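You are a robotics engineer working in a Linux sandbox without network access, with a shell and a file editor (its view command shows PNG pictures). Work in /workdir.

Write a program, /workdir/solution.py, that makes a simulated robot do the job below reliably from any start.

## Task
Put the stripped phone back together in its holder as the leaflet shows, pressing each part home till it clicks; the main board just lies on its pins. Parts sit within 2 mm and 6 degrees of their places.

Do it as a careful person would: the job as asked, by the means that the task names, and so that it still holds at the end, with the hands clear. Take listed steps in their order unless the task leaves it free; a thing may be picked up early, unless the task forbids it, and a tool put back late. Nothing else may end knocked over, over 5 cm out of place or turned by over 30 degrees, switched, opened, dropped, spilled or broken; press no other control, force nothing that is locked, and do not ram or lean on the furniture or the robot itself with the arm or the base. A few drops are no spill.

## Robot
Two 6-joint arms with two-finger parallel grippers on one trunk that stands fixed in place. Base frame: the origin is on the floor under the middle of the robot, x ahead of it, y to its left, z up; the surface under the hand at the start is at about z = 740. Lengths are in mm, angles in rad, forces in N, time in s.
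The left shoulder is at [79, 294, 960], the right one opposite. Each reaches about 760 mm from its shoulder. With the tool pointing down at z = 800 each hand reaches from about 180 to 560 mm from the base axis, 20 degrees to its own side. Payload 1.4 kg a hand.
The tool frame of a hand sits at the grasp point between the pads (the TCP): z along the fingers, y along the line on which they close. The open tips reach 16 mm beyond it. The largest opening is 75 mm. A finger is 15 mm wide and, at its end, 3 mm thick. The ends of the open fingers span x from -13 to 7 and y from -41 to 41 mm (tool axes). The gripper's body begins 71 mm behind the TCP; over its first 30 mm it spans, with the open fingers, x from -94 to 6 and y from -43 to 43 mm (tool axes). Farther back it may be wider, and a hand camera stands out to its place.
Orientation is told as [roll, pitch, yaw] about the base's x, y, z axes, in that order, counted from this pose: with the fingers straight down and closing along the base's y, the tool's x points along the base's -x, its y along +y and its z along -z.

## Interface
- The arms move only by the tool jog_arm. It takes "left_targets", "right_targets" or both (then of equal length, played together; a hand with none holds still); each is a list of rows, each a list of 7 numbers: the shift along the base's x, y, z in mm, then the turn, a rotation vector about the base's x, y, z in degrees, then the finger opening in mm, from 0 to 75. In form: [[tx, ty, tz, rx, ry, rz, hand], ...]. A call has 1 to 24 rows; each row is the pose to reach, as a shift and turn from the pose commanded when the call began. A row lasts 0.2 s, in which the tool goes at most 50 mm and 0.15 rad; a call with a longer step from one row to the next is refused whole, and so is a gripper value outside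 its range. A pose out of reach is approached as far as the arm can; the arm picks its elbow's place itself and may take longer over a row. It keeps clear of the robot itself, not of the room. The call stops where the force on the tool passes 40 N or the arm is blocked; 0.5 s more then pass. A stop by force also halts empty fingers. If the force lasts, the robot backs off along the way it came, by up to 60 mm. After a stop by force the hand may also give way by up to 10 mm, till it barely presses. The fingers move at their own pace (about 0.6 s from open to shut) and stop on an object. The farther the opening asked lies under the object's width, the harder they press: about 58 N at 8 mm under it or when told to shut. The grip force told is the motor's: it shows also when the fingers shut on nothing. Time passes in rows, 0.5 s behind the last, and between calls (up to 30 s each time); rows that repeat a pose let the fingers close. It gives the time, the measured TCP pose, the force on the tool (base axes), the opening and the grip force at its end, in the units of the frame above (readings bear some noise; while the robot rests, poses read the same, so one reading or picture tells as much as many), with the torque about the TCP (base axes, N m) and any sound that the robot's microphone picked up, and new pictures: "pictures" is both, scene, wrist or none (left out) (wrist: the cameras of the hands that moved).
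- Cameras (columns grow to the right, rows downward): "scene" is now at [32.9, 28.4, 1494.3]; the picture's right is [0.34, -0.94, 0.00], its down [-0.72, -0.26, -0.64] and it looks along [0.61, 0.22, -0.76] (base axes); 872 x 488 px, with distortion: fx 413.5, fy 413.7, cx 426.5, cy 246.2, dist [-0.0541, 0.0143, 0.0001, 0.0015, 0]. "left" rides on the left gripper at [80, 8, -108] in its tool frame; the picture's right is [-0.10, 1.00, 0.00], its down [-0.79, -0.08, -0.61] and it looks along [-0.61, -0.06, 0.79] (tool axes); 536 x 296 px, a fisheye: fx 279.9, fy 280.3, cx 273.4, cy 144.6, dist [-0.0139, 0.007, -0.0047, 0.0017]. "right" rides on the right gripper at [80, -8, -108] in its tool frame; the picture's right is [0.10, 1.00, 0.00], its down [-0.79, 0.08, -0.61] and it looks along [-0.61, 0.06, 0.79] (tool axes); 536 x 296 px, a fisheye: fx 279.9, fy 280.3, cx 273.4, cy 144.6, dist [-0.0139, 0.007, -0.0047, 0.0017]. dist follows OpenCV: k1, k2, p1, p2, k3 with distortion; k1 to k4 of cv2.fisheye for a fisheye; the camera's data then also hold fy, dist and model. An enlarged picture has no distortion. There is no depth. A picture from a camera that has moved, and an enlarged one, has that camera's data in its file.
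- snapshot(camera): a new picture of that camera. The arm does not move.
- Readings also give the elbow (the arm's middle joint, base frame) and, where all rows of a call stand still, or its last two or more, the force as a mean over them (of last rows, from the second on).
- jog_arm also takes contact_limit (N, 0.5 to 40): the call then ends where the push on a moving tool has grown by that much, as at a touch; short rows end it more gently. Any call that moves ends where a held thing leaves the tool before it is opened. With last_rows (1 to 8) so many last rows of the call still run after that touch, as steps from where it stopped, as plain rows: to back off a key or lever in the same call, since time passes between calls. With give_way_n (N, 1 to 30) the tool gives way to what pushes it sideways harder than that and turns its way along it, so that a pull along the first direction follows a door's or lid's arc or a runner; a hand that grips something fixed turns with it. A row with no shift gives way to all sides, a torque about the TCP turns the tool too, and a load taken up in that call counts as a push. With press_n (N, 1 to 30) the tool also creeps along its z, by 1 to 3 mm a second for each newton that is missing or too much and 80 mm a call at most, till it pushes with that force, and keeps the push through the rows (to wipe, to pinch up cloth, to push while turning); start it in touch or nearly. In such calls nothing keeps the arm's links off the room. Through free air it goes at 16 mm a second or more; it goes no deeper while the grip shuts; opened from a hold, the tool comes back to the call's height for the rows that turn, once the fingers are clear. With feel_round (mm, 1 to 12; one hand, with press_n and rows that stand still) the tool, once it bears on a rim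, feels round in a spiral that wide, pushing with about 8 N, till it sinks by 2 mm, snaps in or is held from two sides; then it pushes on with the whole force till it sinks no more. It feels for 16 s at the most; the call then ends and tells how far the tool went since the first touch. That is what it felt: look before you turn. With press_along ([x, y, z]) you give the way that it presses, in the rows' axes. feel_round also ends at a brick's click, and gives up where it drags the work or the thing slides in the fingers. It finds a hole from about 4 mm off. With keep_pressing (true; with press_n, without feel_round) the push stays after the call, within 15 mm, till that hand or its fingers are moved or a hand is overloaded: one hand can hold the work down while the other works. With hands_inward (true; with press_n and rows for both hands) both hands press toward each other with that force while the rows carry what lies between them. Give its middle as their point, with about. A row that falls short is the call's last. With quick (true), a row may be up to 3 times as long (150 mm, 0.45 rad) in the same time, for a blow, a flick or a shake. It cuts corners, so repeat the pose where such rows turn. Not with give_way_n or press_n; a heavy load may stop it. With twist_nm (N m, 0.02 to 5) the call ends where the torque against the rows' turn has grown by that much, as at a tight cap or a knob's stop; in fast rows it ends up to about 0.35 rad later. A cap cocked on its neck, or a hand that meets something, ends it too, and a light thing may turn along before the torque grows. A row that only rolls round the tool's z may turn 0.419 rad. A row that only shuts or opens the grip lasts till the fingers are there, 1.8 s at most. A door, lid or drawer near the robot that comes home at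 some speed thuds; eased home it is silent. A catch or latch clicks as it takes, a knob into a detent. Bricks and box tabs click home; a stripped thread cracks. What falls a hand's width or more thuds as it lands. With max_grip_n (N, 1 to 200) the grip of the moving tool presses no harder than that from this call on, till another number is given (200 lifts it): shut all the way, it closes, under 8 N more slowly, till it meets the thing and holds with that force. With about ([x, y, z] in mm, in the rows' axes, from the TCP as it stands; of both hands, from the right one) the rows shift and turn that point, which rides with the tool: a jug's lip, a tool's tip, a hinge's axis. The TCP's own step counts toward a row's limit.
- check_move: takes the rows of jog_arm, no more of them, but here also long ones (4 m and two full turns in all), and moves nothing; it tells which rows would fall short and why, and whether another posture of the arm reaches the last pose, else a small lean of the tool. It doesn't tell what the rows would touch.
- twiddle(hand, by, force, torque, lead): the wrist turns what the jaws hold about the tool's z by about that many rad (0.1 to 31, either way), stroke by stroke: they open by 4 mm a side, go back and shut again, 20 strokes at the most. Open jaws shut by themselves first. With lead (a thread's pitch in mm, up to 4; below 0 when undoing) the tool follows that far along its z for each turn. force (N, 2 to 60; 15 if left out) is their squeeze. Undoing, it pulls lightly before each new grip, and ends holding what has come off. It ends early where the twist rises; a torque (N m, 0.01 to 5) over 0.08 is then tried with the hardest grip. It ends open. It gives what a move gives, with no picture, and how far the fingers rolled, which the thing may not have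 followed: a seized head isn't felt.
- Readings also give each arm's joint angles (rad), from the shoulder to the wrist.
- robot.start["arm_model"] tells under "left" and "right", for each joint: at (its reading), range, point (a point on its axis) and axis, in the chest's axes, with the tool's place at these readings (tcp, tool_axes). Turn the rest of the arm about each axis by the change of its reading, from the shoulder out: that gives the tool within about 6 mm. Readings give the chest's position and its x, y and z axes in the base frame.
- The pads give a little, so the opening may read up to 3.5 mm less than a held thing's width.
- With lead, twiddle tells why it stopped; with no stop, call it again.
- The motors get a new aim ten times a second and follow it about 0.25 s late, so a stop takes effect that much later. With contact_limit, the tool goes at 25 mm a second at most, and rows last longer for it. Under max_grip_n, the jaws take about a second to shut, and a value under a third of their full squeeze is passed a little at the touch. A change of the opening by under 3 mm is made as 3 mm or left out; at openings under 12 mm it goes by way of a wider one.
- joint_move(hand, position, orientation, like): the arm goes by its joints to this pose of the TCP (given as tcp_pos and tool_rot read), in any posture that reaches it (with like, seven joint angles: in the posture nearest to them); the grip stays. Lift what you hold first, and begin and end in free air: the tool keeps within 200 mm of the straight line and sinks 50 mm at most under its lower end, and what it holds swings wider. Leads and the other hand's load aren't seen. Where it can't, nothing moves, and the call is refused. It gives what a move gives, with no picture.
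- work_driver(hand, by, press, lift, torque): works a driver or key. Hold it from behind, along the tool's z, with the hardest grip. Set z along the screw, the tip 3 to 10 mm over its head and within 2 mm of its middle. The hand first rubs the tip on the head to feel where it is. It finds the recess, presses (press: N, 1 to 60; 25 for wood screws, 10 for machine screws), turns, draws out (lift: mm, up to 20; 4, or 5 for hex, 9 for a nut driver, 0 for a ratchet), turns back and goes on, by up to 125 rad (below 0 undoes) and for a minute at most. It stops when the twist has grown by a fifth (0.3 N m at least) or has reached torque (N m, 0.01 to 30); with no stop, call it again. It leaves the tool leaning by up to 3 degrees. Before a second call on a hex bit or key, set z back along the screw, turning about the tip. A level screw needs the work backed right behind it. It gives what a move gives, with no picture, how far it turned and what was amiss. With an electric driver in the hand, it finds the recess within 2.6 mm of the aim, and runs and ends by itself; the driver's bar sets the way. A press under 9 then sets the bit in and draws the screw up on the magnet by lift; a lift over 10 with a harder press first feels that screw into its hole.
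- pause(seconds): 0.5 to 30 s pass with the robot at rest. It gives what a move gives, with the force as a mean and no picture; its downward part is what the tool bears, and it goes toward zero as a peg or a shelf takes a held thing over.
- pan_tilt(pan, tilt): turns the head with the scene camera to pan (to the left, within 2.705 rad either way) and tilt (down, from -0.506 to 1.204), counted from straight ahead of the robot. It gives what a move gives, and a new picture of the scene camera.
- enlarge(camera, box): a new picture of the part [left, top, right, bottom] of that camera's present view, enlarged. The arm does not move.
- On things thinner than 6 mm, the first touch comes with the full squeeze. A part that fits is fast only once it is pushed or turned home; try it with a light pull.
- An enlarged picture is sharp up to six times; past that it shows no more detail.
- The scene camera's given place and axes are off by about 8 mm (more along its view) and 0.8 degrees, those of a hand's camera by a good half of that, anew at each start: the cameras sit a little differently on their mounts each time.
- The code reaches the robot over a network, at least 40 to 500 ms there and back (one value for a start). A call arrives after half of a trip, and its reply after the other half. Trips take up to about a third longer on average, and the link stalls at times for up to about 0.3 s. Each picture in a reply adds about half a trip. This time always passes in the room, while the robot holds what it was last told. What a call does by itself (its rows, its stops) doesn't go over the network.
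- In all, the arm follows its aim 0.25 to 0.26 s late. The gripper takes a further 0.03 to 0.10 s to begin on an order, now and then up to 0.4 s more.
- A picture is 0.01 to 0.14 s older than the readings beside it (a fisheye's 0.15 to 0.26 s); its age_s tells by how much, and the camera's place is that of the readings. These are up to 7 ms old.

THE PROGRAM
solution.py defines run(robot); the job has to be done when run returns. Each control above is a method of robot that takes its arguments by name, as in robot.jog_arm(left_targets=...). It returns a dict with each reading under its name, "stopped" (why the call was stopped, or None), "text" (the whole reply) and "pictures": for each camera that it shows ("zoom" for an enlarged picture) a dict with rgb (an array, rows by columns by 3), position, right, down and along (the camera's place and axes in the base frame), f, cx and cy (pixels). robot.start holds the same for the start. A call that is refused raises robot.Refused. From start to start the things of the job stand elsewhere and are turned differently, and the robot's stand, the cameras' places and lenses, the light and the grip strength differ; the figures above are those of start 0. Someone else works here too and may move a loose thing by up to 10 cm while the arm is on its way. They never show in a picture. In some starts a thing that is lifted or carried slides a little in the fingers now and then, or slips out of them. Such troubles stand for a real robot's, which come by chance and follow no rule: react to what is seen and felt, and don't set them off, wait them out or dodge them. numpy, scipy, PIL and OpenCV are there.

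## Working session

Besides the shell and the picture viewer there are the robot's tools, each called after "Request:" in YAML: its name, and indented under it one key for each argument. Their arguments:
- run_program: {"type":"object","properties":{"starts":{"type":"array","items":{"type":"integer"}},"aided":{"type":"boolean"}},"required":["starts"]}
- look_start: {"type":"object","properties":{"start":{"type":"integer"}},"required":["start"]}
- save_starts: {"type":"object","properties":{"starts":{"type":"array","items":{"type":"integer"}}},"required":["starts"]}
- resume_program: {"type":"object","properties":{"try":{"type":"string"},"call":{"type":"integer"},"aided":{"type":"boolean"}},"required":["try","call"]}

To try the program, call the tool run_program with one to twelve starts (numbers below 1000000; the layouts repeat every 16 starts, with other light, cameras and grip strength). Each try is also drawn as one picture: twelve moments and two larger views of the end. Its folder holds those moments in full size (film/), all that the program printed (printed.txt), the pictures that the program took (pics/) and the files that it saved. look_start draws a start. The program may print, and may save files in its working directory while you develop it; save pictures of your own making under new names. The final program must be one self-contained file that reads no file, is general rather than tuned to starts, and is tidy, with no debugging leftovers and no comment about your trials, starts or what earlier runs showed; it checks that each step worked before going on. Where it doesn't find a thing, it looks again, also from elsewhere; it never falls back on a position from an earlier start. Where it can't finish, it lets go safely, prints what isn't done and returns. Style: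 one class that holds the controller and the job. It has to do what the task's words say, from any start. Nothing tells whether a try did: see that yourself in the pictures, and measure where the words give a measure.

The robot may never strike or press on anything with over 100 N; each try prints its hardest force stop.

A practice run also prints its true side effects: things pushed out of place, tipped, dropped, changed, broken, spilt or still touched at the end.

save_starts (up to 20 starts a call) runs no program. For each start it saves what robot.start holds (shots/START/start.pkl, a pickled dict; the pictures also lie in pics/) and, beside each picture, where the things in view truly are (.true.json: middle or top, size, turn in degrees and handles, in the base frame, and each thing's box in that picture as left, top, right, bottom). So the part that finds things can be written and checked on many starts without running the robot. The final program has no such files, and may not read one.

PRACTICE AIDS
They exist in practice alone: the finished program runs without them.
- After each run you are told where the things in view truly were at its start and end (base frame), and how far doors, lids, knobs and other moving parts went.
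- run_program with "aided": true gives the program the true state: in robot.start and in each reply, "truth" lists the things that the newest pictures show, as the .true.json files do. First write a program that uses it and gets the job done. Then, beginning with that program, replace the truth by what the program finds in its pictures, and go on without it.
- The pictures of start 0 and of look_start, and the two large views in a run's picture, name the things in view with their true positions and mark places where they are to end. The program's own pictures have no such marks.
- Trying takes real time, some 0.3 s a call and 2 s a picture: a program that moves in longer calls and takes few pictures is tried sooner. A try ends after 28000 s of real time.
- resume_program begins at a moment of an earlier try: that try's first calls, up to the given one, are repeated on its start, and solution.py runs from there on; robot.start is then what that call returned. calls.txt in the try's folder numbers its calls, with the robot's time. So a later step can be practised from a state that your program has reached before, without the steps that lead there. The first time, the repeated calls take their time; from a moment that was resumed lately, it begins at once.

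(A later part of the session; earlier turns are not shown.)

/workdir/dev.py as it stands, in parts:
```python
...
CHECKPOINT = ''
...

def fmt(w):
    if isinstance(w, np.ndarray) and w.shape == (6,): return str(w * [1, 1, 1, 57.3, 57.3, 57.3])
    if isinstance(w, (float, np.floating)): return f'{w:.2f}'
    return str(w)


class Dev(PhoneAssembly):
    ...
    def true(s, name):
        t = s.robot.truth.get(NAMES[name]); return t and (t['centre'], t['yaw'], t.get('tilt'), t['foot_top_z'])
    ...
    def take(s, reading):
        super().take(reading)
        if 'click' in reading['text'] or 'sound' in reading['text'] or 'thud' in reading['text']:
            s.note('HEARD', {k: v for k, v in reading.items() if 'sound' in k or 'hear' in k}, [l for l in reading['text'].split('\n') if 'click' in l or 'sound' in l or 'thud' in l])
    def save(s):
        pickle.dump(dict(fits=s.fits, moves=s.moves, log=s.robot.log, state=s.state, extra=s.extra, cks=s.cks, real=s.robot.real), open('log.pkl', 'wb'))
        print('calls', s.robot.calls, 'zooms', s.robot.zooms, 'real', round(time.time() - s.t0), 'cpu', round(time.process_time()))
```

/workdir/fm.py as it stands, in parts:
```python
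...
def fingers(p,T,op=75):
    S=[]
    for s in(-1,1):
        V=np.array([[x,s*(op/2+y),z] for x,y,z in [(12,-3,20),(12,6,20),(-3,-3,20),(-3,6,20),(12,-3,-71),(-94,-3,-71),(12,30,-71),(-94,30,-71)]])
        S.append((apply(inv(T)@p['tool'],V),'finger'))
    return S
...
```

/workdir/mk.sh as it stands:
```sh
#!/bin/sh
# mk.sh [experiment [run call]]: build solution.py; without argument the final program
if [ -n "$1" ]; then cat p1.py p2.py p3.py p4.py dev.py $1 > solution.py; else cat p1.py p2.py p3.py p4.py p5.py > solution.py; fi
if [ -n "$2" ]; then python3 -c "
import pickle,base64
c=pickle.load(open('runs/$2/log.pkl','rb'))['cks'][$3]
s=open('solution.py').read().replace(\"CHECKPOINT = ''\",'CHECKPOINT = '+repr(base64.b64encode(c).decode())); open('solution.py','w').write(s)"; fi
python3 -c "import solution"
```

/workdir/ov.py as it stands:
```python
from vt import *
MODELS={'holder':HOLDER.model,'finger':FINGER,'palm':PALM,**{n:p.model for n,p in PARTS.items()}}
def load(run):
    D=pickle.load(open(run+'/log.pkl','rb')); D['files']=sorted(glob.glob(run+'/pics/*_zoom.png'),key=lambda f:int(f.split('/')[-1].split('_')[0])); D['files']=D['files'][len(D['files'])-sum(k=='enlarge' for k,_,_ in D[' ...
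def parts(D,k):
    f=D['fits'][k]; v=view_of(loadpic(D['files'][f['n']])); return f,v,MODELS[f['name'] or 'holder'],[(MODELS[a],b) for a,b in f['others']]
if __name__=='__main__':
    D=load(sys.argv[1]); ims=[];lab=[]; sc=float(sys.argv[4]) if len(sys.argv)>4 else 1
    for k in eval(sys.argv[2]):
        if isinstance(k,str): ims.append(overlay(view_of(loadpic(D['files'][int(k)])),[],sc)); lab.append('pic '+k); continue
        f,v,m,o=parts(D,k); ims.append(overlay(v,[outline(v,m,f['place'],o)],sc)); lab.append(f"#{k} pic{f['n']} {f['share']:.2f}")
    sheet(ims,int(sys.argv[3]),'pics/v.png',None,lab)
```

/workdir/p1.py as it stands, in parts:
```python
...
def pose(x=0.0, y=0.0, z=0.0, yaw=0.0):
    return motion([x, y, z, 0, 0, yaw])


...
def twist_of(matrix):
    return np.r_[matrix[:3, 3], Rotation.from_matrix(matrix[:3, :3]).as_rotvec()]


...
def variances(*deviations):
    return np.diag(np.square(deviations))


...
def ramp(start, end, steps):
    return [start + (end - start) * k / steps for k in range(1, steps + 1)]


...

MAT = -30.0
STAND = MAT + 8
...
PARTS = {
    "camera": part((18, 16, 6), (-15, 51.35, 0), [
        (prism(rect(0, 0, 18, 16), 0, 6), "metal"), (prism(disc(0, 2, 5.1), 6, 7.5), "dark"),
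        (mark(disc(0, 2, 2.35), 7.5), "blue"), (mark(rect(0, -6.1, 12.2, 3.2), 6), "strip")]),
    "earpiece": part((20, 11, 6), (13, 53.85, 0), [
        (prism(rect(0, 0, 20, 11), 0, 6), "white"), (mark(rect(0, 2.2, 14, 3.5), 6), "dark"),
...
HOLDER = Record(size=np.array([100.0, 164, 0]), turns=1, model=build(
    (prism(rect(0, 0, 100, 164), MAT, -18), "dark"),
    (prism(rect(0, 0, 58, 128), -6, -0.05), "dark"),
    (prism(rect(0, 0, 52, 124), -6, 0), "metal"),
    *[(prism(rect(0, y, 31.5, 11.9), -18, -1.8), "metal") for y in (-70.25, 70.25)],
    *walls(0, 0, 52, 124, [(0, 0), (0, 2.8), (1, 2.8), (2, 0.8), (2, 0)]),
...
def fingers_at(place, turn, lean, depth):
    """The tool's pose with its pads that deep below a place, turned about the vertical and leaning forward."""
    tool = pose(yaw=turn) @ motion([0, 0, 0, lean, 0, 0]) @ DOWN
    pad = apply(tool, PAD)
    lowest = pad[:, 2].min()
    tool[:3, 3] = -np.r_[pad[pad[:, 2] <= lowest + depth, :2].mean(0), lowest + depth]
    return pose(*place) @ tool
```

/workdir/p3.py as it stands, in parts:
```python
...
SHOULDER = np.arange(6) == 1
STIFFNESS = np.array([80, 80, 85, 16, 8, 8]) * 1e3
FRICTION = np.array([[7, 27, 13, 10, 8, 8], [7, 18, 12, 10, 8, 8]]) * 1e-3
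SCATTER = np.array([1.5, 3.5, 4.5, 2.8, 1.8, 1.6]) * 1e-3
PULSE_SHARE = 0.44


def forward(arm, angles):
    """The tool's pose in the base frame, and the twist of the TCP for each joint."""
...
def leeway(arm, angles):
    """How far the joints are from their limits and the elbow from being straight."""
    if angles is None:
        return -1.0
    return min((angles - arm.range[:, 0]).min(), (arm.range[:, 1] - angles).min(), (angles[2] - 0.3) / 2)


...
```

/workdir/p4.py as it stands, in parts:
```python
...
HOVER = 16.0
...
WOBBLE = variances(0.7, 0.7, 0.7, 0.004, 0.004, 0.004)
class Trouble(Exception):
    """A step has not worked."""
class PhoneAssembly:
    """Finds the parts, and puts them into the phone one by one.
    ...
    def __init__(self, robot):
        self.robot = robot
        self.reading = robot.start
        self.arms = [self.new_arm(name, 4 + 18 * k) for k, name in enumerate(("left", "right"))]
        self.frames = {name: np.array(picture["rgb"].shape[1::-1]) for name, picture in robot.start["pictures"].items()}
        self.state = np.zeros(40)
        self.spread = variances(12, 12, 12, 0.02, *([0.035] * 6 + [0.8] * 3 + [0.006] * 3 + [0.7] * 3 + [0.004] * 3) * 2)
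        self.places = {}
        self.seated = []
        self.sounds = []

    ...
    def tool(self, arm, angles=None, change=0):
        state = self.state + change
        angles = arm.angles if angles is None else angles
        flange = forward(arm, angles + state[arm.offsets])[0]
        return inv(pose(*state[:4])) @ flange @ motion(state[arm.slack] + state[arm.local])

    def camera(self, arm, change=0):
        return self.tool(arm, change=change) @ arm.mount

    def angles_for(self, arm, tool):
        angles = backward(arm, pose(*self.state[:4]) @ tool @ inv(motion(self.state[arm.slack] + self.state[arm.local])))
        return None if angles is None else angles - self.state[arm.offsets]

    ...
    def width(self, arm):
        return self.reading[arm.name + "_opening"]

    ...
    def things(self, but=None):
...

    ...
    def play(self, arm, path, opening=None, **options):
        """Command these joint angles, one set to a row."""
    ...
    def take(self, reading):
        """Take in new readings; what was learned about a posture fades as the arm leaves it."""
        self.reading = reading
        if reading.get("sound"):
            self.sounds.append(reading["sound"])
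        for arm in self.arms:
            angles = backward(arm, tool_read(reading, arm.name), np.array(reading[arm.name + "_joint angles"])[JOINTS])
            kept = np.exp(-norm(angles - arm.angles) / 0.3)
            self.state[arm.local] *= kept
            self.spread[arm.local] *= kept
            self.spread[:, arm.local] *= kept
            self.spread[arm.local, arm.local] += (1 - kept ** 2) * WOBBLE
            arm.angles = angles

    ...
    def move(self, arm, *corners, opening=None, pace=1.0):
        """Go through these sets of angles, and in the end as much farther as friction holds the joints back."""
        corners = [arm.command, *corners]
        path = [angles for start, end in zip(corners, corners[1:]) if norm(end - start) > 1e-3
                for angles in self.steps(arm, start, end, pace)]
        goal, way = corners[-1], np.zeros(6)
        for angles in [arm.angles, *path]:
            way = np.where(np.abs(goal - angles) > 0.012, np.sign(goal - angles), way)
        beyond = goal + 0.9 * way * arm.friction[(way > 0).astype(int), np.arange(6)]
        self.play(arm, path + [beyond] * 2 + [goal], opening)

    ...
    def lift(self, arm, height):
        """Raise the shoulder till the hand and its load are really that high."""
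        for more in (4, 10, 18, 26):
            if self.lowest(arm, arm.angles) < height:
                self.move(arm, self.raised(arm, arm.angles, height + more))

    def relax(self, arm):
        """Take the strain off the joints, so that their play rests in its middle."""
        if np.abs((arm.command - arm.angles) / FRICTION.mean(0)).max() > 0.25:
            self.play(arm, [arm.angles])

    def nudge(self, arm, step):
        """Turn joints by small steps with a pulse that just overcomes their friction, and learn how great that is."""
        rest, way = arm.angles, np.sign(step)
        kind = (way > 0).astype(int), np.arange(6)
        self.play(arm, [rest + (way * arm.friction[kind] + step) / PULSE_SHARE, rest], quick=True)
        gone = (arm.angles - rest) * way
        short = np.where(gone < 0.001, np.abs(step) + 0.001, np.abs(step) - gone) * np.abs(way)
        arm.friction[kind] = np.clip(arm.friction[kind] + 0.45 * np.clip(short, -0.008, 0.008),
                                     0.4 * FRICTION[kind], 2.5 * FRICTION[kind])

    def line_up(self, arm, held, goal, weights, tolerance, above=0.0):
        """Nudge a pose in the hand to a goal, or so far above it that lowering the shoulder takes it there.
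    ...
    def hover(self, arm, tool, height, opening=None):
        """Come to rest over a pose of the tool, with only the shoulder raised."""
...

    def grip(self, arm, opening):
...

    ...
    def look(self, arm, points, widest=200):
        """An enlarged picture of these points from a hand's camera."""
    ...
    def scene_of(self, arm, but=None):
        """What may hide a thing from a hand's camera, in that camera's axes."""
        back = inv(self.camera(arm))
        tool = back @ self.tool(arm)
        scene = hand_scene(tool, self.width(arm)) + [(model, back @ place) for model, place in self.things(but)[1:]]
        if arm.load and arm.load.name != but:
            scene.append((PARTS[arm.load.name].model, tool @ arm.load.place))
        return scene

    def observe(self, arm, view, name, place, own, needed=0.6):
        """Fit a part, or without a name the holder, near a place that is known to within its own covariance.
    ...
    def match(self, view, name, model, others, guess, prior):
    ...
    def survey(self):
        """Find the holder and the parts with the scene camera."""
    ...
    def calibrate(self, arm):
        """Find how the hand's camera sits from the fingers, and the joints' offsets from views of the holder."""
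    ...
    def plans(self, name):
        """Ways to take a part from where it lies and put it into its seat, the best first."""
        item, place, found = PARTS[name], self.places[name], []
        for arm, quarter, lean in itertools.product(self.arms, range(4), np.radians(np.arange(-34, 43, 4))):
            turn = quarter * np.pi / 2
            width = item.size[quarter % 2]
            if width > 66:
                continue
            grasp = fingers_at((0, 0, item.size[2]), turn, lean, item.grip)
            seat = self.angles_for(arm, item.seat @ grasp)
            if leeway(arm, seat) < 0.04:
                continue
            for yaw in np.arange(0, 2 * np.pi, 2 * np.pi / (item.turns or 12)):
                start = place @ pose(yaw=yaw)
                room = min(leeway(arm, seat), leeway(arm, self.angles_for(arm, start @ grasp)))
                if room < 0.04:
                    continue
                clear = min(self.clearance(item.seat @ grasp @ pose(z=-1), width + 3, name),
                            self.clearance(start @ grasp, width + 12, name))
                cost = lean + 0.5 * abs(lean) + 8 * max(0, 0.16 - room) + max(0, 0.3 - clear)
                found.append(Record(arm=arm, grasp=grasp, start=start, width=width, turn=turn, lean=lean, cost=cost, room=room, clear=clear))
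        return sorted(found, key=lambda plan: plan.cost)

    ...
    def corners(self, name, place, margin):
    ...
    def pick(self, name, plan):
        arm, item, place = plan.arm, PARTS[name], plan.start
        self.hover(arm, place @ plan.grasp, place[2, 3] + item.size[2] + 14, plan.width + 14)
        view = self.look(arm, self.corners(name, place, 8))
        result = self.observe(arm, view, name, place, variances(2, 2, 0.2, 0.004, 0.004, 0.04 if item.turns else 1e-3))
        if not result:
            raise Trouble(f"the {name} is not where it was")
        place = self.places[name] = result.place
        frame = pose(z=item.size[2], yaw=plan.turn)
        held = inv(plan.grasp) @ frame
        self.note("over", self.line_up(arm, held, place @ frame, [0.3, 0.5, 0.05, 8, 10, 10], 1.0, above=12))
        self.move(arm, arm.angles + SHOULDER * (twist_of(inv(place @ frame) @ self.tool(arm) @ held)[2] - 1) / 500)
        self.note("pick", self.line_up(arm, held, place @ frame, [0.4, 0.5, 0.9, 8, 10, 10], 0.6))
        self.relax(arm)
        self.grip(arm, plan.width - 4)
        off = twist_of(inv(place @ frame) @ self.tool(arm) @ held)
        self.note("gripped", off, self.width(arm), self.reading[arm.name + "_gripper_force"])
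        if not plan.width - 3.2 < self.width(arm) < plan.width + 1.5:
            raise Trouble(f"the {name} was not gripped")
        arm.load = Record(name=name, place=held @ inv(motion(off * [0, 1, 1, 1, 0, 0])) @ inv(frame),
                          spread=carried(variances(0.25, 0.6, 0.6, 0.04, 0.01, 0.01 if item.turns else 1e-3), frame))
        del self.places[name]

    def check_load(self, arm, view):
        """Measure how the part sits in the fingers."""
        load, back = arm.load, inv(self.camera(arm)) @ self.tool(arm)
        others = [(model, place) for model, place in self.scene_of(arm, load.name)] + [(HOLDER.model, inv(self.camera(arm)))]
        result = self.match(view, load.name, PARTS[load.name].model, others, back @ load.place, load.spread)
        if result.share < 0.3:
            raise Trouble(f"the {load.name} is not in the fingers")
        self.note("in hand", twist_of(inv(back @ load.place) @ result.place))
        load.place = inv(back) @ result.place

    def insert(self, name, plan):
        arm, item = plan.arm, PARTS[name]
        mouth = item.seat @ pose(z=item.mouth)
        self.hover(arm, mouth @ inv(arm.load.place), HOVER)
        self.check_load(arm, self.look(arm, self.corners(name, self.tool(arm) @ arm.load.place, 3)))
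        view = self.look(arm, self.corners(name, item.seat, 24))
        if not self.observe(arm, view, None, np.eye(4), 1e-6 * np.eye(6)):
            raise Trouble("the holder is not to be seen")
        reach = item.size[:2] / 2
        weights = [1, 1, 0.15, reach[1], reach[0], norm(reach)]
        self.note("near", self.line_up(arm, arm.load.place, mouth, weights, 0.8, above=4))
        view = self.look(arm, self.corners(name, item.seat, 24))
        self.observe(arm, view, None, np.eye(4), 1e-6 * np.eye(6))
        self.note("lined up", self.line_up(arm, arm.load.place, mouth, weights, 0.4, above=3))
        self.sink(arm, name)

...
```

```bash
cd /workdir
python3 - <<'E'
s=open('p3.py').read()
s=s.replace("FRICTION = np.array([[7, 27, 13, 10, 8, 8], [7, 18, 12, 10, 8, 8]]) * 1e-3","FRICTION = np.array([[17, 60, 28, 21, 18, 21], [17, 42, 26, 21, 18, 21]]) * 1e-3")
s=s.replace("PULSE_SHARE = 0.44","PULSE_SHARE = 0.44\nSLIDING_SHARE = np.array([0.3, 0.5, 0.4, 0.55, 0.55, 0.5])")
open('p3.py','w').write(s)
s=open('p1.py').read()
s=s.replace("MAT = -30.0","MAT = -30.5")
open('p1.py','w').write(s)
s=open('p4.py').read()
s=s.replace("goal + 0.9 * way * arm.friction","goal + SLIDING_SHARE * way * arm.friction")
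s=s.replace("if np.abs((arm.command - arm.angles) / FRICTION.mean(0)).max() > 0.25:","if np.abs((arm.command - arm.angles) / FRICTION.mean(0)).max() > 0.12:")
s=s.replace("[rest + (way * arm.friction[kind] + step) / PULSE_SHARE, rest]","[rest + way * arm.friction[kind] + step / PULSE_SHARE, rest]")
s=s.replace("arm.friction[kind] + 0.45 * np.clip(short, -0.008, 0.008),\n                                     0.4 * FRICTION[kind], 2.5 * FRICTION[kind])","arm.friction[kind] + 0.8 * np.clip(short, -0.007, 0.007),\n                                     0.5 * FRICTION[kind], 2 * FRICTION[kind])")
s=s.replace('''        for more in (4, 10, 18, 26):''','''        for more in (10, 18, 26):''')
s=s.replace('''        if reading.get("sound"):
            self.sounds.append(reading["sound"])
''','''        self.clicks += str(reading.get("heard")).count("snap")
''').replace("self.sounds = []","self.clicks = 0")
s=s.replace('''for model, place in self.things(but)[1:]]''','''for model, place in self.things(but)[but is None:]]''')
s=s.replace('''        others = [(model, place) for model, place in self.scene_of(arm, load.name)] + [(HOLDER.model, inv(self.camera(arm)))]
        result = self.match(view, load.name, PARTS[load.name].model, others,''','''        result = self.match(view, load.name, PARTS[load.name].model, self.scene_of(arm, load.name),''')
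s=s.replace("item.seat @ grasp @ pose(z=-1), width + 3, name)","pose(z=item.mouth / 2) @ item.seat @ grasp, width + 3, name)")
a=s.index('    def insert(self')
s=s[:a]+'''    def offset(self, arm, held, goal):
        return twist_of(inv(goal) @ self.tool(arm) @ held)

    def unsettle(self, arm):
        """A push bends the arm by more than its readings tell."""
        self.spread[arm.local, arm.local] += 2 * WOBBLE

    def touch_down(self, arm, held, goal):
        """Lower the shoulder alone till the hand bears lightly, and shake the friction out of the wrist."""
        aim = arm.angles + SHOULDER * (arm.friction[1, 1] + 0.008 + self.offset(arm, held, goal)[2] / 500)
        shake = arm.friction.mean(0) * [0.8, 0, 0, 1, 1, 1]
        ways = [[1, 0, 0, 1, 1, 1], [-1, 0, 0, 1, -1, -1], [1, 0, 0, -1, 1, -1], [-1, 0, 0, -1, -1, 1]]
        self.play(arm, ramp(arm.angles, aim, 5) + [aim] * 2 + list(aim + shake * ways) + [aim])
        self.unsettle(arm)

    def look_over(self, arm, name):
        """Look at a part's seat, and at the part if it is in the fingers."""
        points = self.corners(name, PARTS[name].seat, 15)
        if arm.load:
            points = np.vstack([points, self.corners(name, self.tool(arm) @ arm.load.place, 3)])
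        view = self.look(arm, points)
        if not self.observe(arm, view, None, np.eye(4), 1e-6 * np.eye(6), 0.5):
            raise Trouble("the holder is not to be seen")
        if arm.load:
            self.check_load(arm, view)
        return view

    def insert(self, arm, name):
        item = PARTS[name]
        mouth, reach = item.seat @ pose(z=item.mouth), item.size[:2] / 2
        weights = [1, 1, 0.12, reach[1], reach[0], norm(reach)]
        self.hover(arm, mouth @ inv(arm.load.place), item.seat[2, 3] + HOVER)
        for tolerance, above in ((0.8, 6), (0.4, 5)):
            self.look_over(arm, name)
            self.note("lined up", self.line_up(arm, arm.load.place, mouth, weights, tolerance, above))
        self.note("hover", self.offset(arm, arm.load.place, item.seat))
        self.touch_down(arm, arm.load.place, item.seat)
        self.note("down", self.offset(arm, arm.load.place, item.seat))
        self.look_over(arm, name)
        self.note("seen", self.offset(arm, arm.load.place, item.seat), self.true(name))

    def release(self, arm, name):
        self.places[name] = self.tool(arm) @ arm.load.place
        self.grip(arm, self.width(arm) + 5)
        arm.load = None
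        self.lift(arm, self.places[name][2, 3] + PARTS[name].size[2] + 5)
        self.unsettle(arm)

    def inspect(self, arm, name):
        view = self.look_over(arm, name)
        result = self.observe(arm, view, name, PARTS[name].seat @ pose(z=1), variances(1, 1, 1.5, 0.07, 0.07, 0.04), 0.4)
        if result:
            self.note("inspected", twist_of(inv(PARTS[name].seat) @ result.place), self.true(name))

    def press(self, arm, name, turn, lean, spot=(0, 0)):
        """Press on a spot of the part's top with the fingertips, harder and harder till it clicks."""
        item, clicks = PARTS[name], self.clicks
        top = item.seat @ pose(*spot, item.size[2] + 1)
        held = inv(fingers_at((0, 0, 0), turn, lean, 0.01))
        self.grip(arm, 12 if item.size.max() >= 18 else 4)
        if norm(self.offset(arm, held, top)[:2]) > 15:
            self.hover(arm, top @ inv(held), top[2, 3] + 12)
        self.note("to press", self.line_up(arm, held, top, [1, 1, 0.1, 5, 5, 2], 0.9, above=7))
        self.touch_down(arm, held, top)
        self.note("touched", self.offset(arm, held, top))
        rest, (tool, jacobian) = arm.command, forward(arm, arm.angles)
        lever = tool[:3, :3] @ held[:3, 3]
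        give = jacobian.T @ np.r_[0, 0, -1, np.cross(lever, [0, 0, -1])] / STIFFNESS
        for force in (8, 12, 16, 19, 22):
            if self.clicks == clicks:
                self.play(arm, ramp(arm.command, rest + force * give, 3 if force < 9 else 2) + [rest + force * give] * 2)
                self.note("force", force, self.reading[arm.name + "_mean force"], self.offset(arm, held, top), ((arm.command - arm.angles) * 1e3).round().astype(int).tolist())
        self.play(arm, ramp(arm.command, rest, 4))
        self.lift(arm, top[2, 3] + 5)
        self.unsettle(arm)
        return self.clicks > clicks

    def note(self, *words):
        pass
'''
s=s.replace('''        self.move(arm, arm.angles + SHOULDER * (twist_of(inv(place @ frame) @ self.tool(arm) @ held)[2] - 1) / 500)
''','')
open('p4.py','w').write(s)
s=open('dev.py').read()
s=s.replace("""        if 'click' in reading['text'] or 'sound' in reading['text'] or 'thud' in reading['text']:
            s.note('HEARD', {k: v for k, v in reading.items() if 'sound' in k or 'hear' in k}, [l for l in reading['text'].split('\\n') if 'click' in l or 'sound' in l or 'thud' in l])
""","""        if reading.get('heard'): s.note('HEARD', reading['heard'])
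        if reading.get('stopped'): s.note('STOPPED', reading['stopped'])
""")
s=s.replace("def fmt(w):\n","def fmt(w):\n    if isinstance(w, tuple): return '(' + ' '.join(map(fmt, w)) + ')'\n")
open('dev.py','w').write(s)
E
cat > x1.py <<'E'
def run(robot):
    job = Dev(robot)
    try:
        if not CHECKPOINT:
            job.survey()
            for arm in job.arms:
                job.calibrate(arm); job.note('state', job.state[:4], (job.state[arm.offsets] * 1e3).round(0).tolist(), job.state[arm.slack])
        job.clicks = 0
        for a in job.arms: a.friction = FRICTION.copy()
        for name in ['camera', 'motor', 'loudspeaker', 'main board', 'shield', 'battery', 'back cover']:
            P = job.plans(name); p = P[0]
            job.note('=====', name, p.arm.name, p.turn, np.degrees(p.lean), p.cost, p.room, p.clear)
            job.pick(name, p); job.insert(p.arm, name); job.release(p.arm, name); job.inspect(p.arm, name)
            job.places[name] = PARTS[name].seat
            if name != 'main board':
                job.press(p.arm, name, p.turn, p.lean); job.inspect(p.arm, name)
    except Trouble as e: print(e)
    finally:
        job.save()
E
./mk.sh x1.py 015_start0 127
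```

```text
(no output)
```

Request:
resume_program:
  try: "015_start0"
  call: 127
  aided: true

```text
start 0: the program ran to its end; ended at 371 s after 120 calls; force stops 0; side effects: rp main is still touched; picture: runs/016_start0/film.png
truly, at the start (base frame, mm): main board middle [464.0, 155.0, 756.0], turned -80.0 degrees; processor shield middle [535.0, 80.0, 756.0], turned -58.0 degrees; camera unit middle [595.0, 80.0, 758.0], turned -108.0 degrees; earpiece unit middle [600.0, -130.0, 757.0], turned -78.0 degrees; charging port unit middle [540.0, -133.0, 757.0], turned -160.0 degrees; loudspeaker unit middle [480.0, -130.0, 757.0], turned -65.0 degrees; vibration motor middle [475.0, 80.0, 757.0], turned -90.0 degrees; slim battery middle [560.0, -210.0, 757.0], turned -106.0 degrees; back cover middle [578.0, 165.0, 751.0], turned -90.0 degrees; clamped phone frame middle [530.0, -25.0, 765.0], turned -90.0 degrees; beige job board middle [530.0, -25.0, 748.0], turned -90.0 degrees
truly, at the end (base frame, mm): main board middle [464.0, 155.0, 757.0], turned -83.0 degrees; processor shield middle [535.0, 80.0, 756.0], turned -58.0 degrees; camera unit middle [581.0, -10.0, 781.0], turned -90.0 degrees; earpiece unit middle [584.0, -38.0, 780.0], turned -91.0 degrees; charging port unit middle [478.0, -25.0, 780.0], turned -90.0 degrees; loudspeaker unit middle [479.0, -42.0, 780.0], turned -90.0 degrees; vibration motor middle [478.0, -7.0, 780.0], turned -82.0 degrees; slim battery middle [560.0, -210.0, 757.0], turned -106.0 degrees; back cover middle [578.0, 165.0, 751.0], turned -90.0 degrees; clamped phone frame middle [530.0, -25.0, 765.0], turned -90.0 degrees; beige job board middle [530.0, -25.0, 748.0], turned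 -90.0 degrees; rugged phone leaflet middle [797.0, -45.0, 873.0], turned -84.0 degrees
97s] ===== loudspeaker right 4.71 -34.00 -0.19 0.15 0.93
[204 310s] fit#22 loudspeaker 0.91 201 [-2.19 -1.69  1.56 -0.02  0.06  2.39] sd [0.04 0.05 0.34]
[206 312s] over (0.89 2)
[208 314s] pick (0.53 2)
[210 317s] gripped [-0.04 -0.56  0.05  2.01  1.46 -1.15] 16.40 22.70
[213 321s] fit#23 None 0.64 330 [ 0.02 -1.46 -0.55  0.25 -0.04 -0.34] sd [0.08 0.02 0.34]
[213 321s] fit#24 loudspeaker 0.86 156 [1.59 0.08 0.58 0.04 0.06 0.17] sd [0.19 0.07 0.36]
[213 321s] in hand [1.59 0.08 0.58 0.04 0.06 0.17]
[217 326s] lined up (0.77 4)
[219 327s] fit#25 None 0.70 195 [ 0.02 -0.21 -1.03 -0.08  0.03 -0.36] sd [0.12 0.03 0.35]
[219 327s] fit#26 loudspeaker 0.88 179 [ 0.18 -0.02 -0.13  0.01 -1.66  0.  ] sd [0.05 0.07 0.32]
[219 327s] in hand [ 0.18 -0.02 -0.13  0.01 -1.66  0.  ]
[222 330s] lined up (0.38 3)
[222 330s] hover [-0.8   2.45  8.39 -0.58  0.64  0.6 ]
[223 333s] down [-0.76 -1.1   3.46 -1.78  1.76  0.79]
[225 334s] fit#27 None 0.68 184 [ 0.18  0.04 -0.28 -0.22 -0.04 -0.02] sd [0.08 0.03 0.41]
[225 334s] fit#28 loudspeaker 0.86 155 [-0.09  0.02  0.3   0.04  1.06 -0.05] sd [0.19 0.07 0.35]
[225 334s] in hand [-0.09  0.02  0.3   0.04  1.06 -0.05]
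[225 334s] seen [-0.34 -0.1   4.64 -1.43  2.97  0.68] ([479.0, -42.0, 783.0] -90.00 4 [779.0, 787.0])
[229 338s] fit#29 None 0.62 407 [ 0.67  0.19  1.01 -0.15  0.45 -0.02] sd [0.06 0.02 0.27]
[229 338s] fit#30 loudspeaker 0.94 105 [ 0.28  0.18  1.47 -0.21 -0.06  0.46] sd [0.32 0.31 0.61]
[229 338s] inspected [ 0.28  0.18  2.44 -0.22 -0.03  0.45] ([479.0, -43.0, 782.0] -90.00 0 [778.0, 785.0])
[231 342s] to press (0.89 1)
[232 345s] touched [-2.32 -0.5   2.78 -1.48  0.77  0.37]
[233 347s] force 8 [-3.59, -1.1, 12.68] [-0.22 -0.41 -0.27 -1.5   0.1   0.18] [4, 82, 23, 30, 143, 7]
[234 348s] HEARD snap
[234 348s] force 12 [-2.37, -0.99, 16.63] [-0.05 -0.75 -2.39 -1.61 -0.12  0.24] [3, 100, 37, 41, 205, 8]
[238 352s] fit#31 None 0.69 318 [-0.3   0.02 -2.1  -1.12 -0.15  0.19] sd [0.06 0.02 0.34]
[238 352s] fit#32 loudspeaker 1.00 68 [ 0.   -0.35  1.7   0.41  0.13 -0.07] sd [0.35 0.32 0.57]
[238 352s] inspected [ 0.   -0.35  2.67  0.4   0.12 -0.08] ([479.0, -42.0, 780.0] -90.00 0 [777.0, 784.0])
[238 352s] ===== main board left 1.57 -30.00 0.59 0.09 0.04
[242 364s] fit#33 main board 0.96 211 [-0.02 -1.92 -1.85  0.04  0.19  2.2 ] sd [0.03 0.02 0.22]
[243 366s] over (0.79 1)
[246 369s] pick (0.67 3)
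[247 371s] gripped [ 0.32  0.33 -0.03  4.47  0.56 -1.27] 21.40 20.90
the place is out of reach
calls 247 zooms 19 real 286 cpu 20
```

```bash
cd /workdir && head -62 runs/016_start0/printed.txt | cut -c1-190; python3 ov.py runs/016_start0 "[0,2,6,8,10,11,13,17,19,21,22,24,28,30,33]" 5 0.7
```

```text
[127 189s] ===== camera left 0.00 38.00 0.99 0.24 1.21
[132 204s] fit#0 camera 0.86 197 [-0.18  1.76 -2.83 -0.48  0.2  -3.05] sd [0.03 0.35 0.15]
[134 206s] over (0.35 2)
[137 210s] pick (0.69 3)
[139 213s] gripped [-1.03 -0.53 -0.47  2.64  0.72  0.38] 17.00 18.40
[142 216s] fit#1 None 0.76 336 [-1.19  0.46  1.83  0.34  0.28  0.22] sd [0.04 0.15 0.08]
[142 216s] fit#2 camera 0.71 154 [ 0.2  -0.09  0.39  0.03 -0.85 -0.45] sd [0.04 0.38 0.1 ]
[142 216s] in hand [ 0.2  -0.09  0.39  0.03 -0.85 -0.45]
[144 219s] lined up (0.86 2)
[146 220s] fit#3 None 0.88 314 [-0.26 -0.02  0.42 -0.22 -0.08  0.14] sd [0.03 0.13 0.08]
[146 220s] fit#4 camera 0.57 150 [-0.12 -0.21  0.05  0.44 -0.06  0.31] sd [0.04 0.38 0.1 ]
[146 220s] in hand [-0.12 -0.21  0.05  0.44 -0.06  0.31]
[150 225s] lined up (0.28 4)
[150 225s] hover [ 1.    1.33  7.36  1.4  -0.64 -0.42]
[151 228s] down [-0.65  1.52  0.86  1.39 -0.1  -0.26]
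[153 228s] fit#5 None 0.78 289 [-0.09  0.26  0.24 -0.24 -0.33 -0.03] sd [0.04 0.14 0.07]
[153 228s] fit#6 camera 0.76 143 [ 0.05 -0.46  0.42 -2.87  0.06 -0.25] sd [0.04 0.36 0.08]
[153 228s] in hand [ 0.05 -0.46  0.42 -2.87  0.06 -0.25]
[153 228s] seen [-0.12  1.41  2.28 -1.14  0.19 -0.49] ([582.0, -10.0, 783.0] -90.00 1 [779.0, 787.0])
[157 233s] fit#7 None 0.80 308 [ 0.38 -0.3   0.57 -0.16 -0.02  0.01] sd [0.03 0.13 0.08]
[157 233s] fit#8 camera 0.59 142 [-0.03  1.23 -0.21  0.48  0.33 -0.54] sd [0.03 0.4  0.13]
[157 233s] inspected [-0.03  1.21  0.8   0.48  0.33 -0.54] ([581.0, -10.0, 782.0] -90.00 0 [778.0, 786.0])
[160 237s] to press (0.32 2)
[161 240s] touched [-0.14  1.57 -0.08  3.9   0.15  0.98]
[162 242s] force 8 [-10.06, 6.8, 13.05] [ 0.41 -0.22 -2.65  3.21  0.41  0.64] [-1, 99, 47, 44, -38, 9]
[163 243s] HEARD snap
[163 243s] force 12 [-4.45, 2.69, 17.21] [-0.31 -1.36 -4.45  3.04  0.5   0.6 ] [-1, 130, 54, 74, -57, 11]
[167 247s] fit#9 None 0.81 288 [-0.89  0.5   0.63 -0.06 -0.05  0.03] sd [0.04 0.14 0.08]
[167 247s] fit#10 camera 0.59 139 [-0.12  1.27 -1.38  0.38  0.34 -0.17] sd [0.03 0.41 0.13]
[167 247s] inspected [-0.12  1.24 -0.37  0.38  0.34 -0.17] ([581.0, -10.0, 781.0] -90.00 0 [777.0, 785.0])
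[167 247s] ===== motor left 1.57 -34.00 0.36 0.08 0.93
[171 261s] fit#11 motor 0.91 100 [-0.2  -0.22 -1.48  0.03  0.01  0.  ] sd [0.05 0.05 0.46]
[172 262s] over (0.29 1)
[174 265s] pick (0.63 2)
[176 267s] gripped [-0.77 -0.15  0.09  3.8  -0.98  0.47] 10.90 17.10
[179 271s] fit#12 None 0.63 240 [ 1.13 -0.69 -0.25  0.03  0.39  0.02] sd [0.06 0.02 0.33]
[179 271s] fit#13 motor 0.80 99 [-0.77  0.14 -1.5   0.74  4.25  0.  ] sd [0.05 0.04 0.31]
[179 271s] in hand [-0.77  0.14 -1.5   0.74  4.25  0.  ]
[180 272s] lined up (0.49 1)
[182 273s] fit#14 None 0.60 293 [-0.07  0.24  0.23  0.06 -0.02  0.  ] sd [0.06 0.02 0.29]
[182 273s] fit#15 motor 0.83 82 [ 0.07 -0.04  0.73 -0.1  -0.38  0.  ] sd [0.21 0.06 0.34]
[182 273s] in hand [ 0.07 -0.04  0.73 -0.1  -0.38  0.  ]
[185 276s] lined up (0.47 3)
[185 276s] hover [1.08 1.86 8.43 0.71 3.27 0.58]
[186 279s] down [ 0.83 -0.89  1.87 -0.12  3.19  0.44]
[188 280s] fit#16 None 0.84 257 [ 1.52 -1.35  1.95  0.01 -0.33 -0.07] sd [0.1  0.02 0.44]
[188 280s] fit#17 motor 0.90 82 [ 0.13 -0.03  0.59 -0.09 -0.65  0.  ] sd [0.2  0.06 0.33]
[188 280s] in hand [ 0.13 -0.03  0.59 -0.09 -0.65  0.  ]
[188 280s] seen [ 0.06  0.53  1.32 -0.17  2.86  0.44] ([478.0, -8.0, 782.0] -90.00 2 [779.0, 785.0])
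[191 284s] fit#18 None 0.79 402 [ 0.2   0.35  0.77  0.47 -0.09 -0.18] sd [0.07 0.02 0.35]
[191 284s] fit#19 motor 0.96 67 [ 0.09  0.2   0.15 -1.51  0.5  -0.01] sd [0.06 0.12 0.49]
[191 284s] inspected [ 0.09  0.2   1.15 -1.51  0.5  -0.01] ([478.0, -8.0, 781.0] -82.00 0 [778.0, 784.0])
[193 287s] to press (0.76 1)
[194 290s] touched [ 2.25  1.22  0.99 -0.86  3.37  0.52]
[195 292s] force 8 [-1.24, 1.76, 12.83] [ 0.93  0.66 -1.48 -0.73  3.98  0.6 ] [1, 88, 22, 42, 121, 1]
[196 293s] HEARD snap
[196 293s] force 12 [-5.27, 3.46, 17.58] [-0.03  0.42 -3.6  -0.82  4.27  0.66] [1, 109, 35, 57, 176, 2]
[200 297s] fit#20 None 0.71 381 [ 0.08 -0.1   0.34  0.02 -0.17 -0.04] sd [0.08 0.02 0.39]
[200 297s] fit#21 motor 0.88 49 [-0.03  0.36 -0.91  0.73  0.43  0.12] sd [0.09 0.12 0.42]
[200 297s] inspected [-0.03  0.36  0.12  0.74  0.43  0.12] ([478.0, -8.0, 780.0] -82.00 0 [777.0, 783.0])
[200 297s] ===== loudspeaker right 4.71 -34.00 -0.19 0.15 0.93
[204 310s] fit#22 loudspeaker 0.91 201 [-2.19 -1.69  1.56 -0.02  0.06  2.39] sd [0.04 0.05 0.34]
```

View /workdir/pics/v.png

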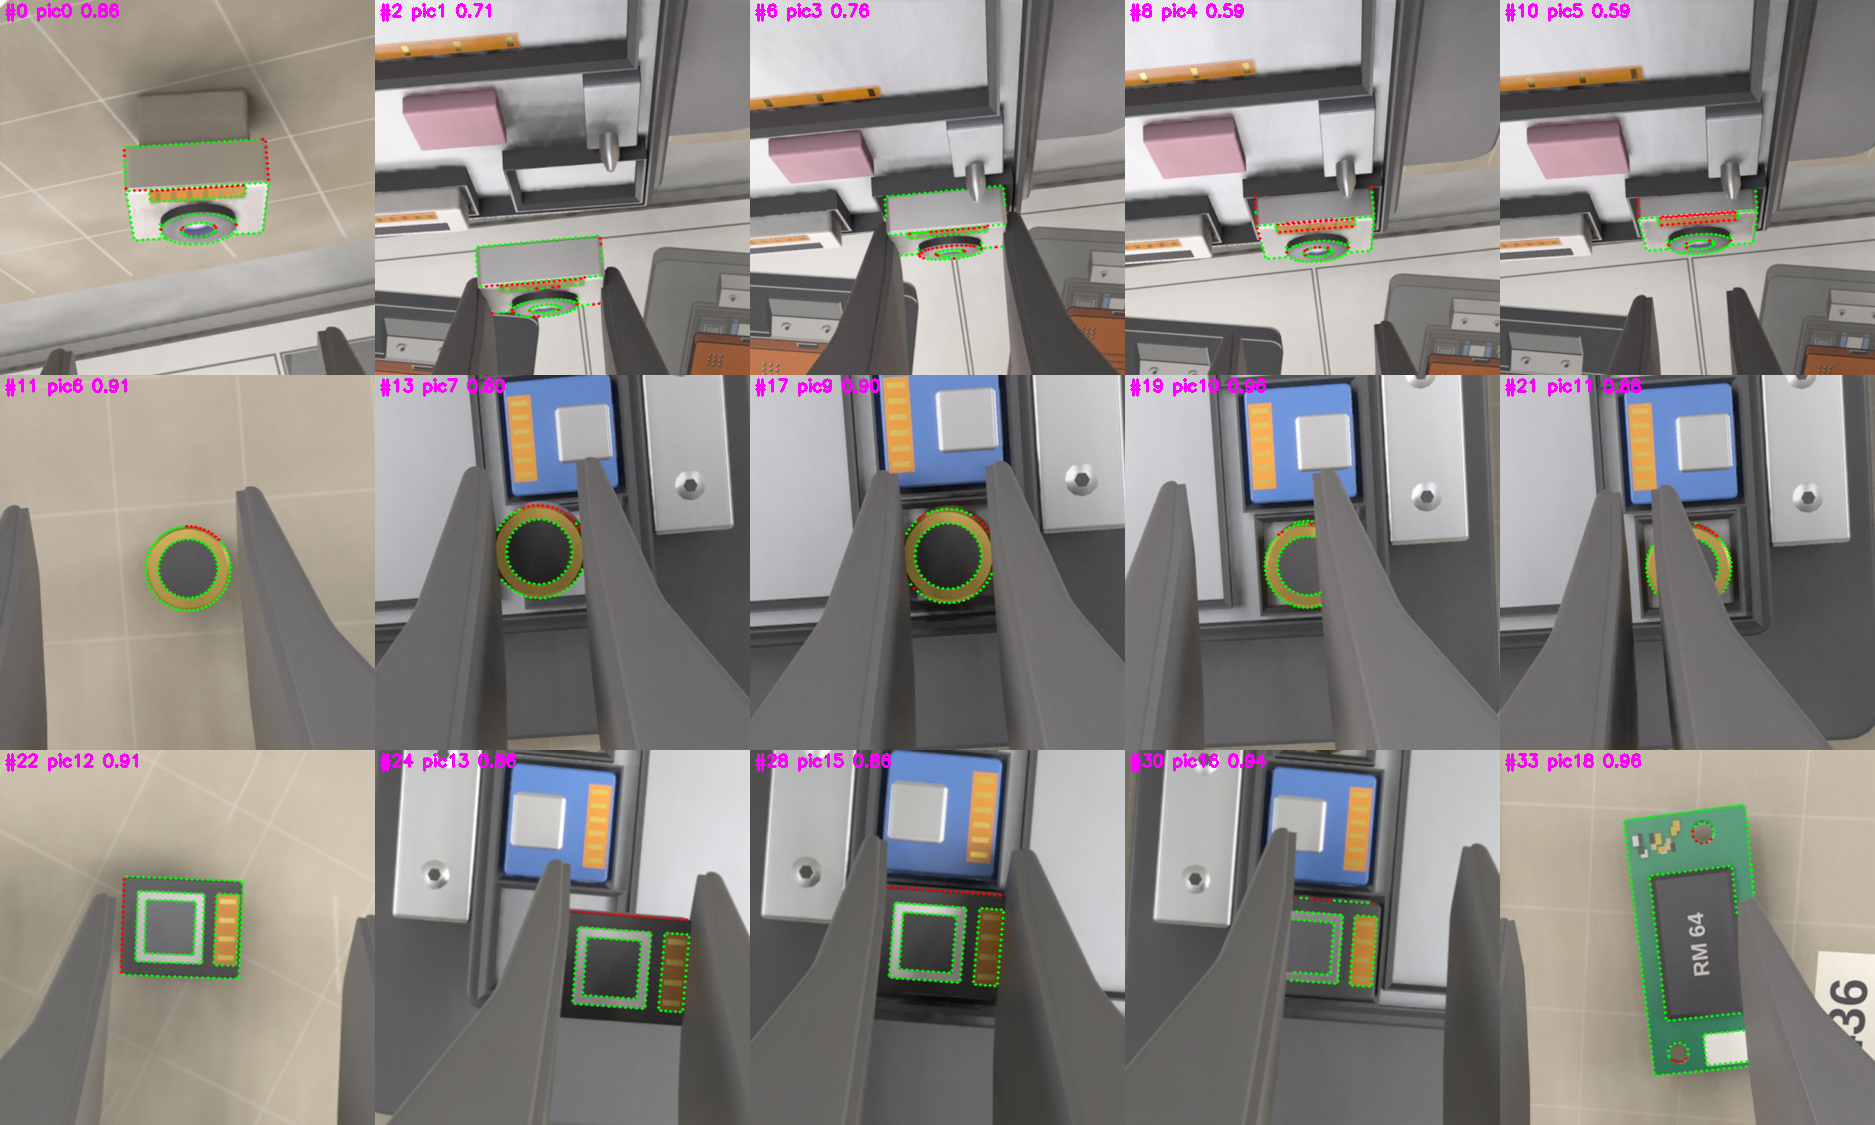

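```bash
cd /workdir && cat > t5.py <<'E'
import sys,pickle,time
exec(open('p1.py').read()+open('p2.py').read()+open('p3.py').read()+open('p4.py').read())
np.set_printoptions(precision=2,suppress=True,linewidth=200)
c=pickle.loads(pickle.load(open('runs/016_start0/log.pkl','rb'))['cks'][238]); job=PhoneAssembly.__new__(PhoneAssembly); job.__dict__.update(c)
print(job.arms[0].range.T, [(a.friction*1e3).round() for a in job.arms])
for name in ['main board','shield','battery','back cover']:
    P=job.plans(name)
    for p in P[:12]: print(name,p.arm.name,round(np.degrees(p.turn)),round(np.degrees(p.lean)),'cost %.2f room %.2f clear %.2f'%(p.cost,p.room,p.clear),job.angles_for(p.arm,PARTS[name].seat@p.grasp),job.angles_for(p.arm,p.start@p.grasp))
    job.places[name]=PARTS[name].seat
E
python3 t5.py
```

```text
[[-2.58 -1.54  0.03 -1.54  0.03 -2.06]
 [ 3.02  2.06  3.05  1.54  3.11  2.06]] [array([[19., 58., 28., 27., 29., 22.],
       [17., 35., 26., 24., 22., 20.]]), array([[17., 54., 28., 34., 27., 23.],
       [21., 35., 26., 21., 18., 26.]])]
main board left 90 -30 cost 0.59 room 0.09 clear 0.04 [0.38 1.41 0.47 1.08 1.08 1.95] [0.06 0.81 1.78 0.47 1.05 1.74]
main board left 0 34 cost 0.89 room 0.19 clear 0.56 [0.63 1.23 0.68 0.76 1.89 0.49] [0.41 0.62 1.99 0.05 1.85 0.41]
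main board left 90 -34 cost 0.90 room 0.11 clear -0.48 [0.37 1.36 0.61 0.97 1.01 1.95] [0.04 0.83 1.79 0.43 0.98 1.72]
main board left 0 38 cost 0.99 room 0.29 clear 0.56 [0.64 1.14 0.89 0.59 1.94 0.48] [ 0.43  0.6   2.06 -0.07  1.89  0.4 ]
main board right 0 38 cost 0.99 room 0.16 clear 0.56 [0.58 0.97 1.21 0.39 1.92 0.49] [0.93 1.31 0.62 0.72 2.04 0.7 ]
main board left 0 42 cost 1.10 room 0.37 clear 0.56 [0.66 1.08 1.04 0.43 1.98 0.47] [ 0.44  0.59  2.13 -0.19  1.93  0.4 ]
main board right 0 42 cost 1.10 room 0.26 clear 0.56 [0.59 0.93 1.33 0.25 1.96 0.48] [0.95 1.23 0.81 0.56 2.09 0.69]
main board right 90 42 cost 1.10 room 0.19 clear 0.46 [ 0.38  1.16  0.84  0.81  0.91 -1.07] [ 0.74  1.3   0.67  0.68  1.01 -0.8 ]
main board right 90 38 cost 1.75 room 0.07 clear 0.46 [ 0.4   1.2   0.74  0.9   0.98 -1.07] [ 0.76  1.41  0.43  0.87  1.07 -0.81]
shield left 0 34 cost 0.89 room 0.18 clear 0.59 [0.63 1.23 0.67 0.78 1.89 0.49] [0.52 1.01 1.18 0.65 2.06 0.91]
shield right 0 34 cost 0.89 room 0.26 clear 0.59 [0.56 1.02 1.08 0.54 1.88 0.5 ] [0.7  1.21 0.81 0.54 1.68 0.16]
shield left 0 38 cost 0.99 room 0.29 clear 0.67 [0.64 1.14 0.88 0.6  1.94 0.48] [0.55 0.99 1.26 0.56 2.13 0.91]
shield right 0 38 cost 0.99 room 0.35 clear 0.67 [0.58 0.97 1.21 0.4  1.92 0.49] [0.7  1.13 1.   0.36 1.69 0.15]
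shield left 0 42 cost 1.10 room 0.37 clear 0.69 [0.66 1.07 1.04 0.44 1.98 0.47] [0.57 0.97 1.33 0.48 2.19 0.91]
shield right 0 42 cost 1.10 room 0.43 clear 0.69 [0.59 0.92 1.32 0.26 1.96 0.48] [0.7  1.08 1.15 0.19 1.71 0.15]
shield right 0 30 cost 1.22 room 0.11 clear 0.68 [0.55 1.09 0.93 0.69 1.85 0.5 ] [0.69 1.35 0.51 0.77 1.67 0.16]
battery right 270 -30 cost 0.03 room 0.12 clear 0.34 [0.32 1.02 1.24 0.72 1.06 1.94] [-0.06  1.03  1.31  0.7   1.05  1.8 ]
battery right 270 -26 cost 0.13 room 0.12 clear 0.34 [0.34 1.02 1.2  0.78 1.13 1.94] [-0.05  1.02  1.29  0.74  1.12  1.81]
battery right 270 -22 cost 0.24 room 0.11 clear 0.43 [0.35 1.03 1.15 0.83 1.2  1.95] [-0.03  1.02  1.27  0.78  1.19  1.83]
battery right 270 -34 cost 0.36 room 0.13 clear -0.10 [0.3  1.03 1.27 0.66 0.99 1.93] [-0.08  1.05  1.32  0.67  0.98  1.79]
battery right 270 -18 cost 0.37 room 0.09 clear 0.47 [0.37 1.04 1.1  0.9  1.27 1.97] [-0.01  1.02  1.24  0.82  1.26  1.84]
battery right 0 18 cost 0.47 room 0.25 clear 1.72 [0.56 1.13 0.8  0.95 1.74 0.55] [0.19 1.01 1.13 0.73 1.72 0.45]
battery right 90 18 cost 0.47 room 0.21 clear 0.62 [ 0.53  1.18  0.71  1.08  1.32 -1.  ] [ 0.17  1.06  1.04  0.9   1.3  -1.11]
battery right 270 -14 cost 0.52 room 0.08 clear 0.51 [0.39 1.05 1.05 0.96 1.33 1.98] [0.01 1.02 1.2  0.86 1.32 1.86]
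battery right 0 22 cost 0.58 room 0.34 clear 1.72 [0.57 1.05 0.98 0.8  1.78 0.55] [0.2  0.95 1.26 0.6  1.75 0.45]
battery right 90 22 cost 0.58 room 0.27 clear 0.62 [ 0.51  1.12  0.83  0.99  1.25 -1.01] [ 0.15  1.02  1.1   0.84  1.24 -1.12]
battery right 0 26 cost 0.68 room 0.41 clear 1.72 [0.58 0.98 1.12 0.67 1.82 0.55] [0.22 0.9  1.38 0.47 1.78 0.45]
battery right 90 26 cost 0.68 room 0.32 clear 0.62 [ 0.49  1.07  0.93  0.9   1.19 -1.02] [ 0.12  1.    1.16  0.79  1.17 -1.13]
back cover left 0 30 cost 0.79 room 0.26 clear 3.94 [0.65 1.15 0.81 0.78 1.87 0.53] [0.28 0.97 1.3  0.4  1.7  0.19]
back cover left 0 34 cost 0.89 room 0.34 clear 3.94 [0.66 1.07 0.98 0.63 1.91 0.52] [0.29 0.92 1.42 0.26 1.72 0.19]
back cover left 0 26 cost 0.95 room 0.13 clear 3.94 [0.64 1.27 0.55 0.98 1.82 0.53] [0.27 1.03 1.17 0.54 1.68 0.19]
back cover left 0 38 cost 0.99 room 0.41 clear 3.94 [0.68 1.02 1.12 0.49 1.95 0.51] [0.29 0.89 1.53 0.12 1.74 0.18]
back cover left 0 42 cost 1.10 room 0.47 clear 3.94 [0.69 0.98 1.24 0.36 2.   0.5 ] [ 0.3   0.86  1.63 -0.02  1.76  0.17]
```

```bash
cd /workdir && python3 - <<'E'
s=open('p3.py').read()
s=s.replace("(angles[2] - 0.3) / 2)","(angles[2] - 0.25) / 3.2)")
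open('p3.py','w').write(s)
s=open('p4.py').read()
s=s.replace("8 * max(0, 0.16 - room)","12 * max(0, 0.14 - room)")
open('p4.py','w').write(s)
s=open('x1.py').read()
s=s.replace("['camera', 'motor', 'loudspeaker', 'main board'","['main board'")
s=s.replace("""                job.press(p.arm, name, p.turn, p.lean); job.inspect(p.arm, name)
""","""                job.press(p.arm, name, p.turn, p.lean); job.inspect(p.arm, name)
        for spot in (0, 40), (0, -40):
            job.press(p.arm, name, p.turn, p.lean + (0.15 if spot[1] > 0 else -0.1), spot); job.inspect(p.arm, name)
""")
open('x1.py','w').write(s)
E
./mk.sh x1.py 016_start0 238
```

```text
(no output)
```

Request:
resume_program:
  try: "016_start0"
  call: 238
  aided: true

```text
start 0: the program ran to its end; ended at 371 s after 9 calls; force stops 0; side effects: rp main is still touched; picture: runs/017_start0/film.png
truly, at the start (base frame, mm): main board middle [464.0, 155.0, 756.0], turned -80.0 degrees; processor shield middle [535.0, 80.0, 756.0], turned -58.0 degrees; camera unit middle [595.0, 80.0, 758.0], turned -108.0 degrees; earpiece unit middle [600.0, -130.0, 757.0], turned -78.0 degrees; charging port unit middle [540.0, -133.0, 757.0], turned -160.0 degrees; loudspeaker unit middle [480.0, -130.0, 757.0], turned -65.0 degrees; vibration motor middle [475.0, 80.0, 757.0], turned -90.0 degrees; slim battery middle [560.0, -210.0, 757.0], turned -106.0 degrees; back cover middle [578.0, 165.0, 751.0], turned -90.0 degrees; clamped phone frame middle [530.0, -25.0, 765.0], turned -90.0 degrees; beige job board middle [530.0, -25.0, 748.0], turned -90.0 degrees
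truly, at the end (base frame, mm): main board middle [464.0, 155.0, 757.0], turned -81.0 degrees; processor shield middle [535.0, 80.0, 756.0], turned -58.0 degrees; camera unit middle [581.0, -10.0, 781.0], turned -90.0 degrees; earpiece unit middle [584.0, -38.0, 780.0], turned -91.0 degrees; charging port unit middle [478.0, -25.0, 780.0], turned -90.0 degrees; loudspeaker unit middle [479.0, -42.0, 780.0], turned -90.0 degrees; vibration motor middle [478.0, -7.0, 780.0], turned -82.0 degrees; slim battery middle [560.0, -210.0, 757.0], turned -106.0 degrees; back cover middle [578.0, 165.0, 751.0], turned -90.0 degrees; clamped phone frame middle [530.0, -25.0, 765.0], turned -90.0 degrees; beige job board middle [530.0, -25.0, 748.0], turned -90.0 degrees; rugged phone leaflet middle [797.0, -45.0, 873.0], turned -84.0 degrees
[238 352s] ===== main board left 1.57 -30.00 0.84 0.07 0.04
[242 364s] fit#0 main board 0.92 204 [ 0.06 -1.77 -2.17  0.05  0.19  2.24] sd [0.03 0.02 0.21]
[243 366s] over (0.97 1)
[245 368s] pick (0.60 2)
[247 370s] gripped [-0.11 -0.27 -0.06  3.89  0.91 -0.98] 21.20 20.40
the place is out of reach
calls 247 zooms 1 real 23 cpu 2
```

```bash
cd /workdir && sed -i 's/12 \* max(0, 0.14 - room)/300 * max(0, 0.14 - room) ** 2/' p4.py && ./mk.sh x1.py 016_start0 238
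```

```text
(no output)
```

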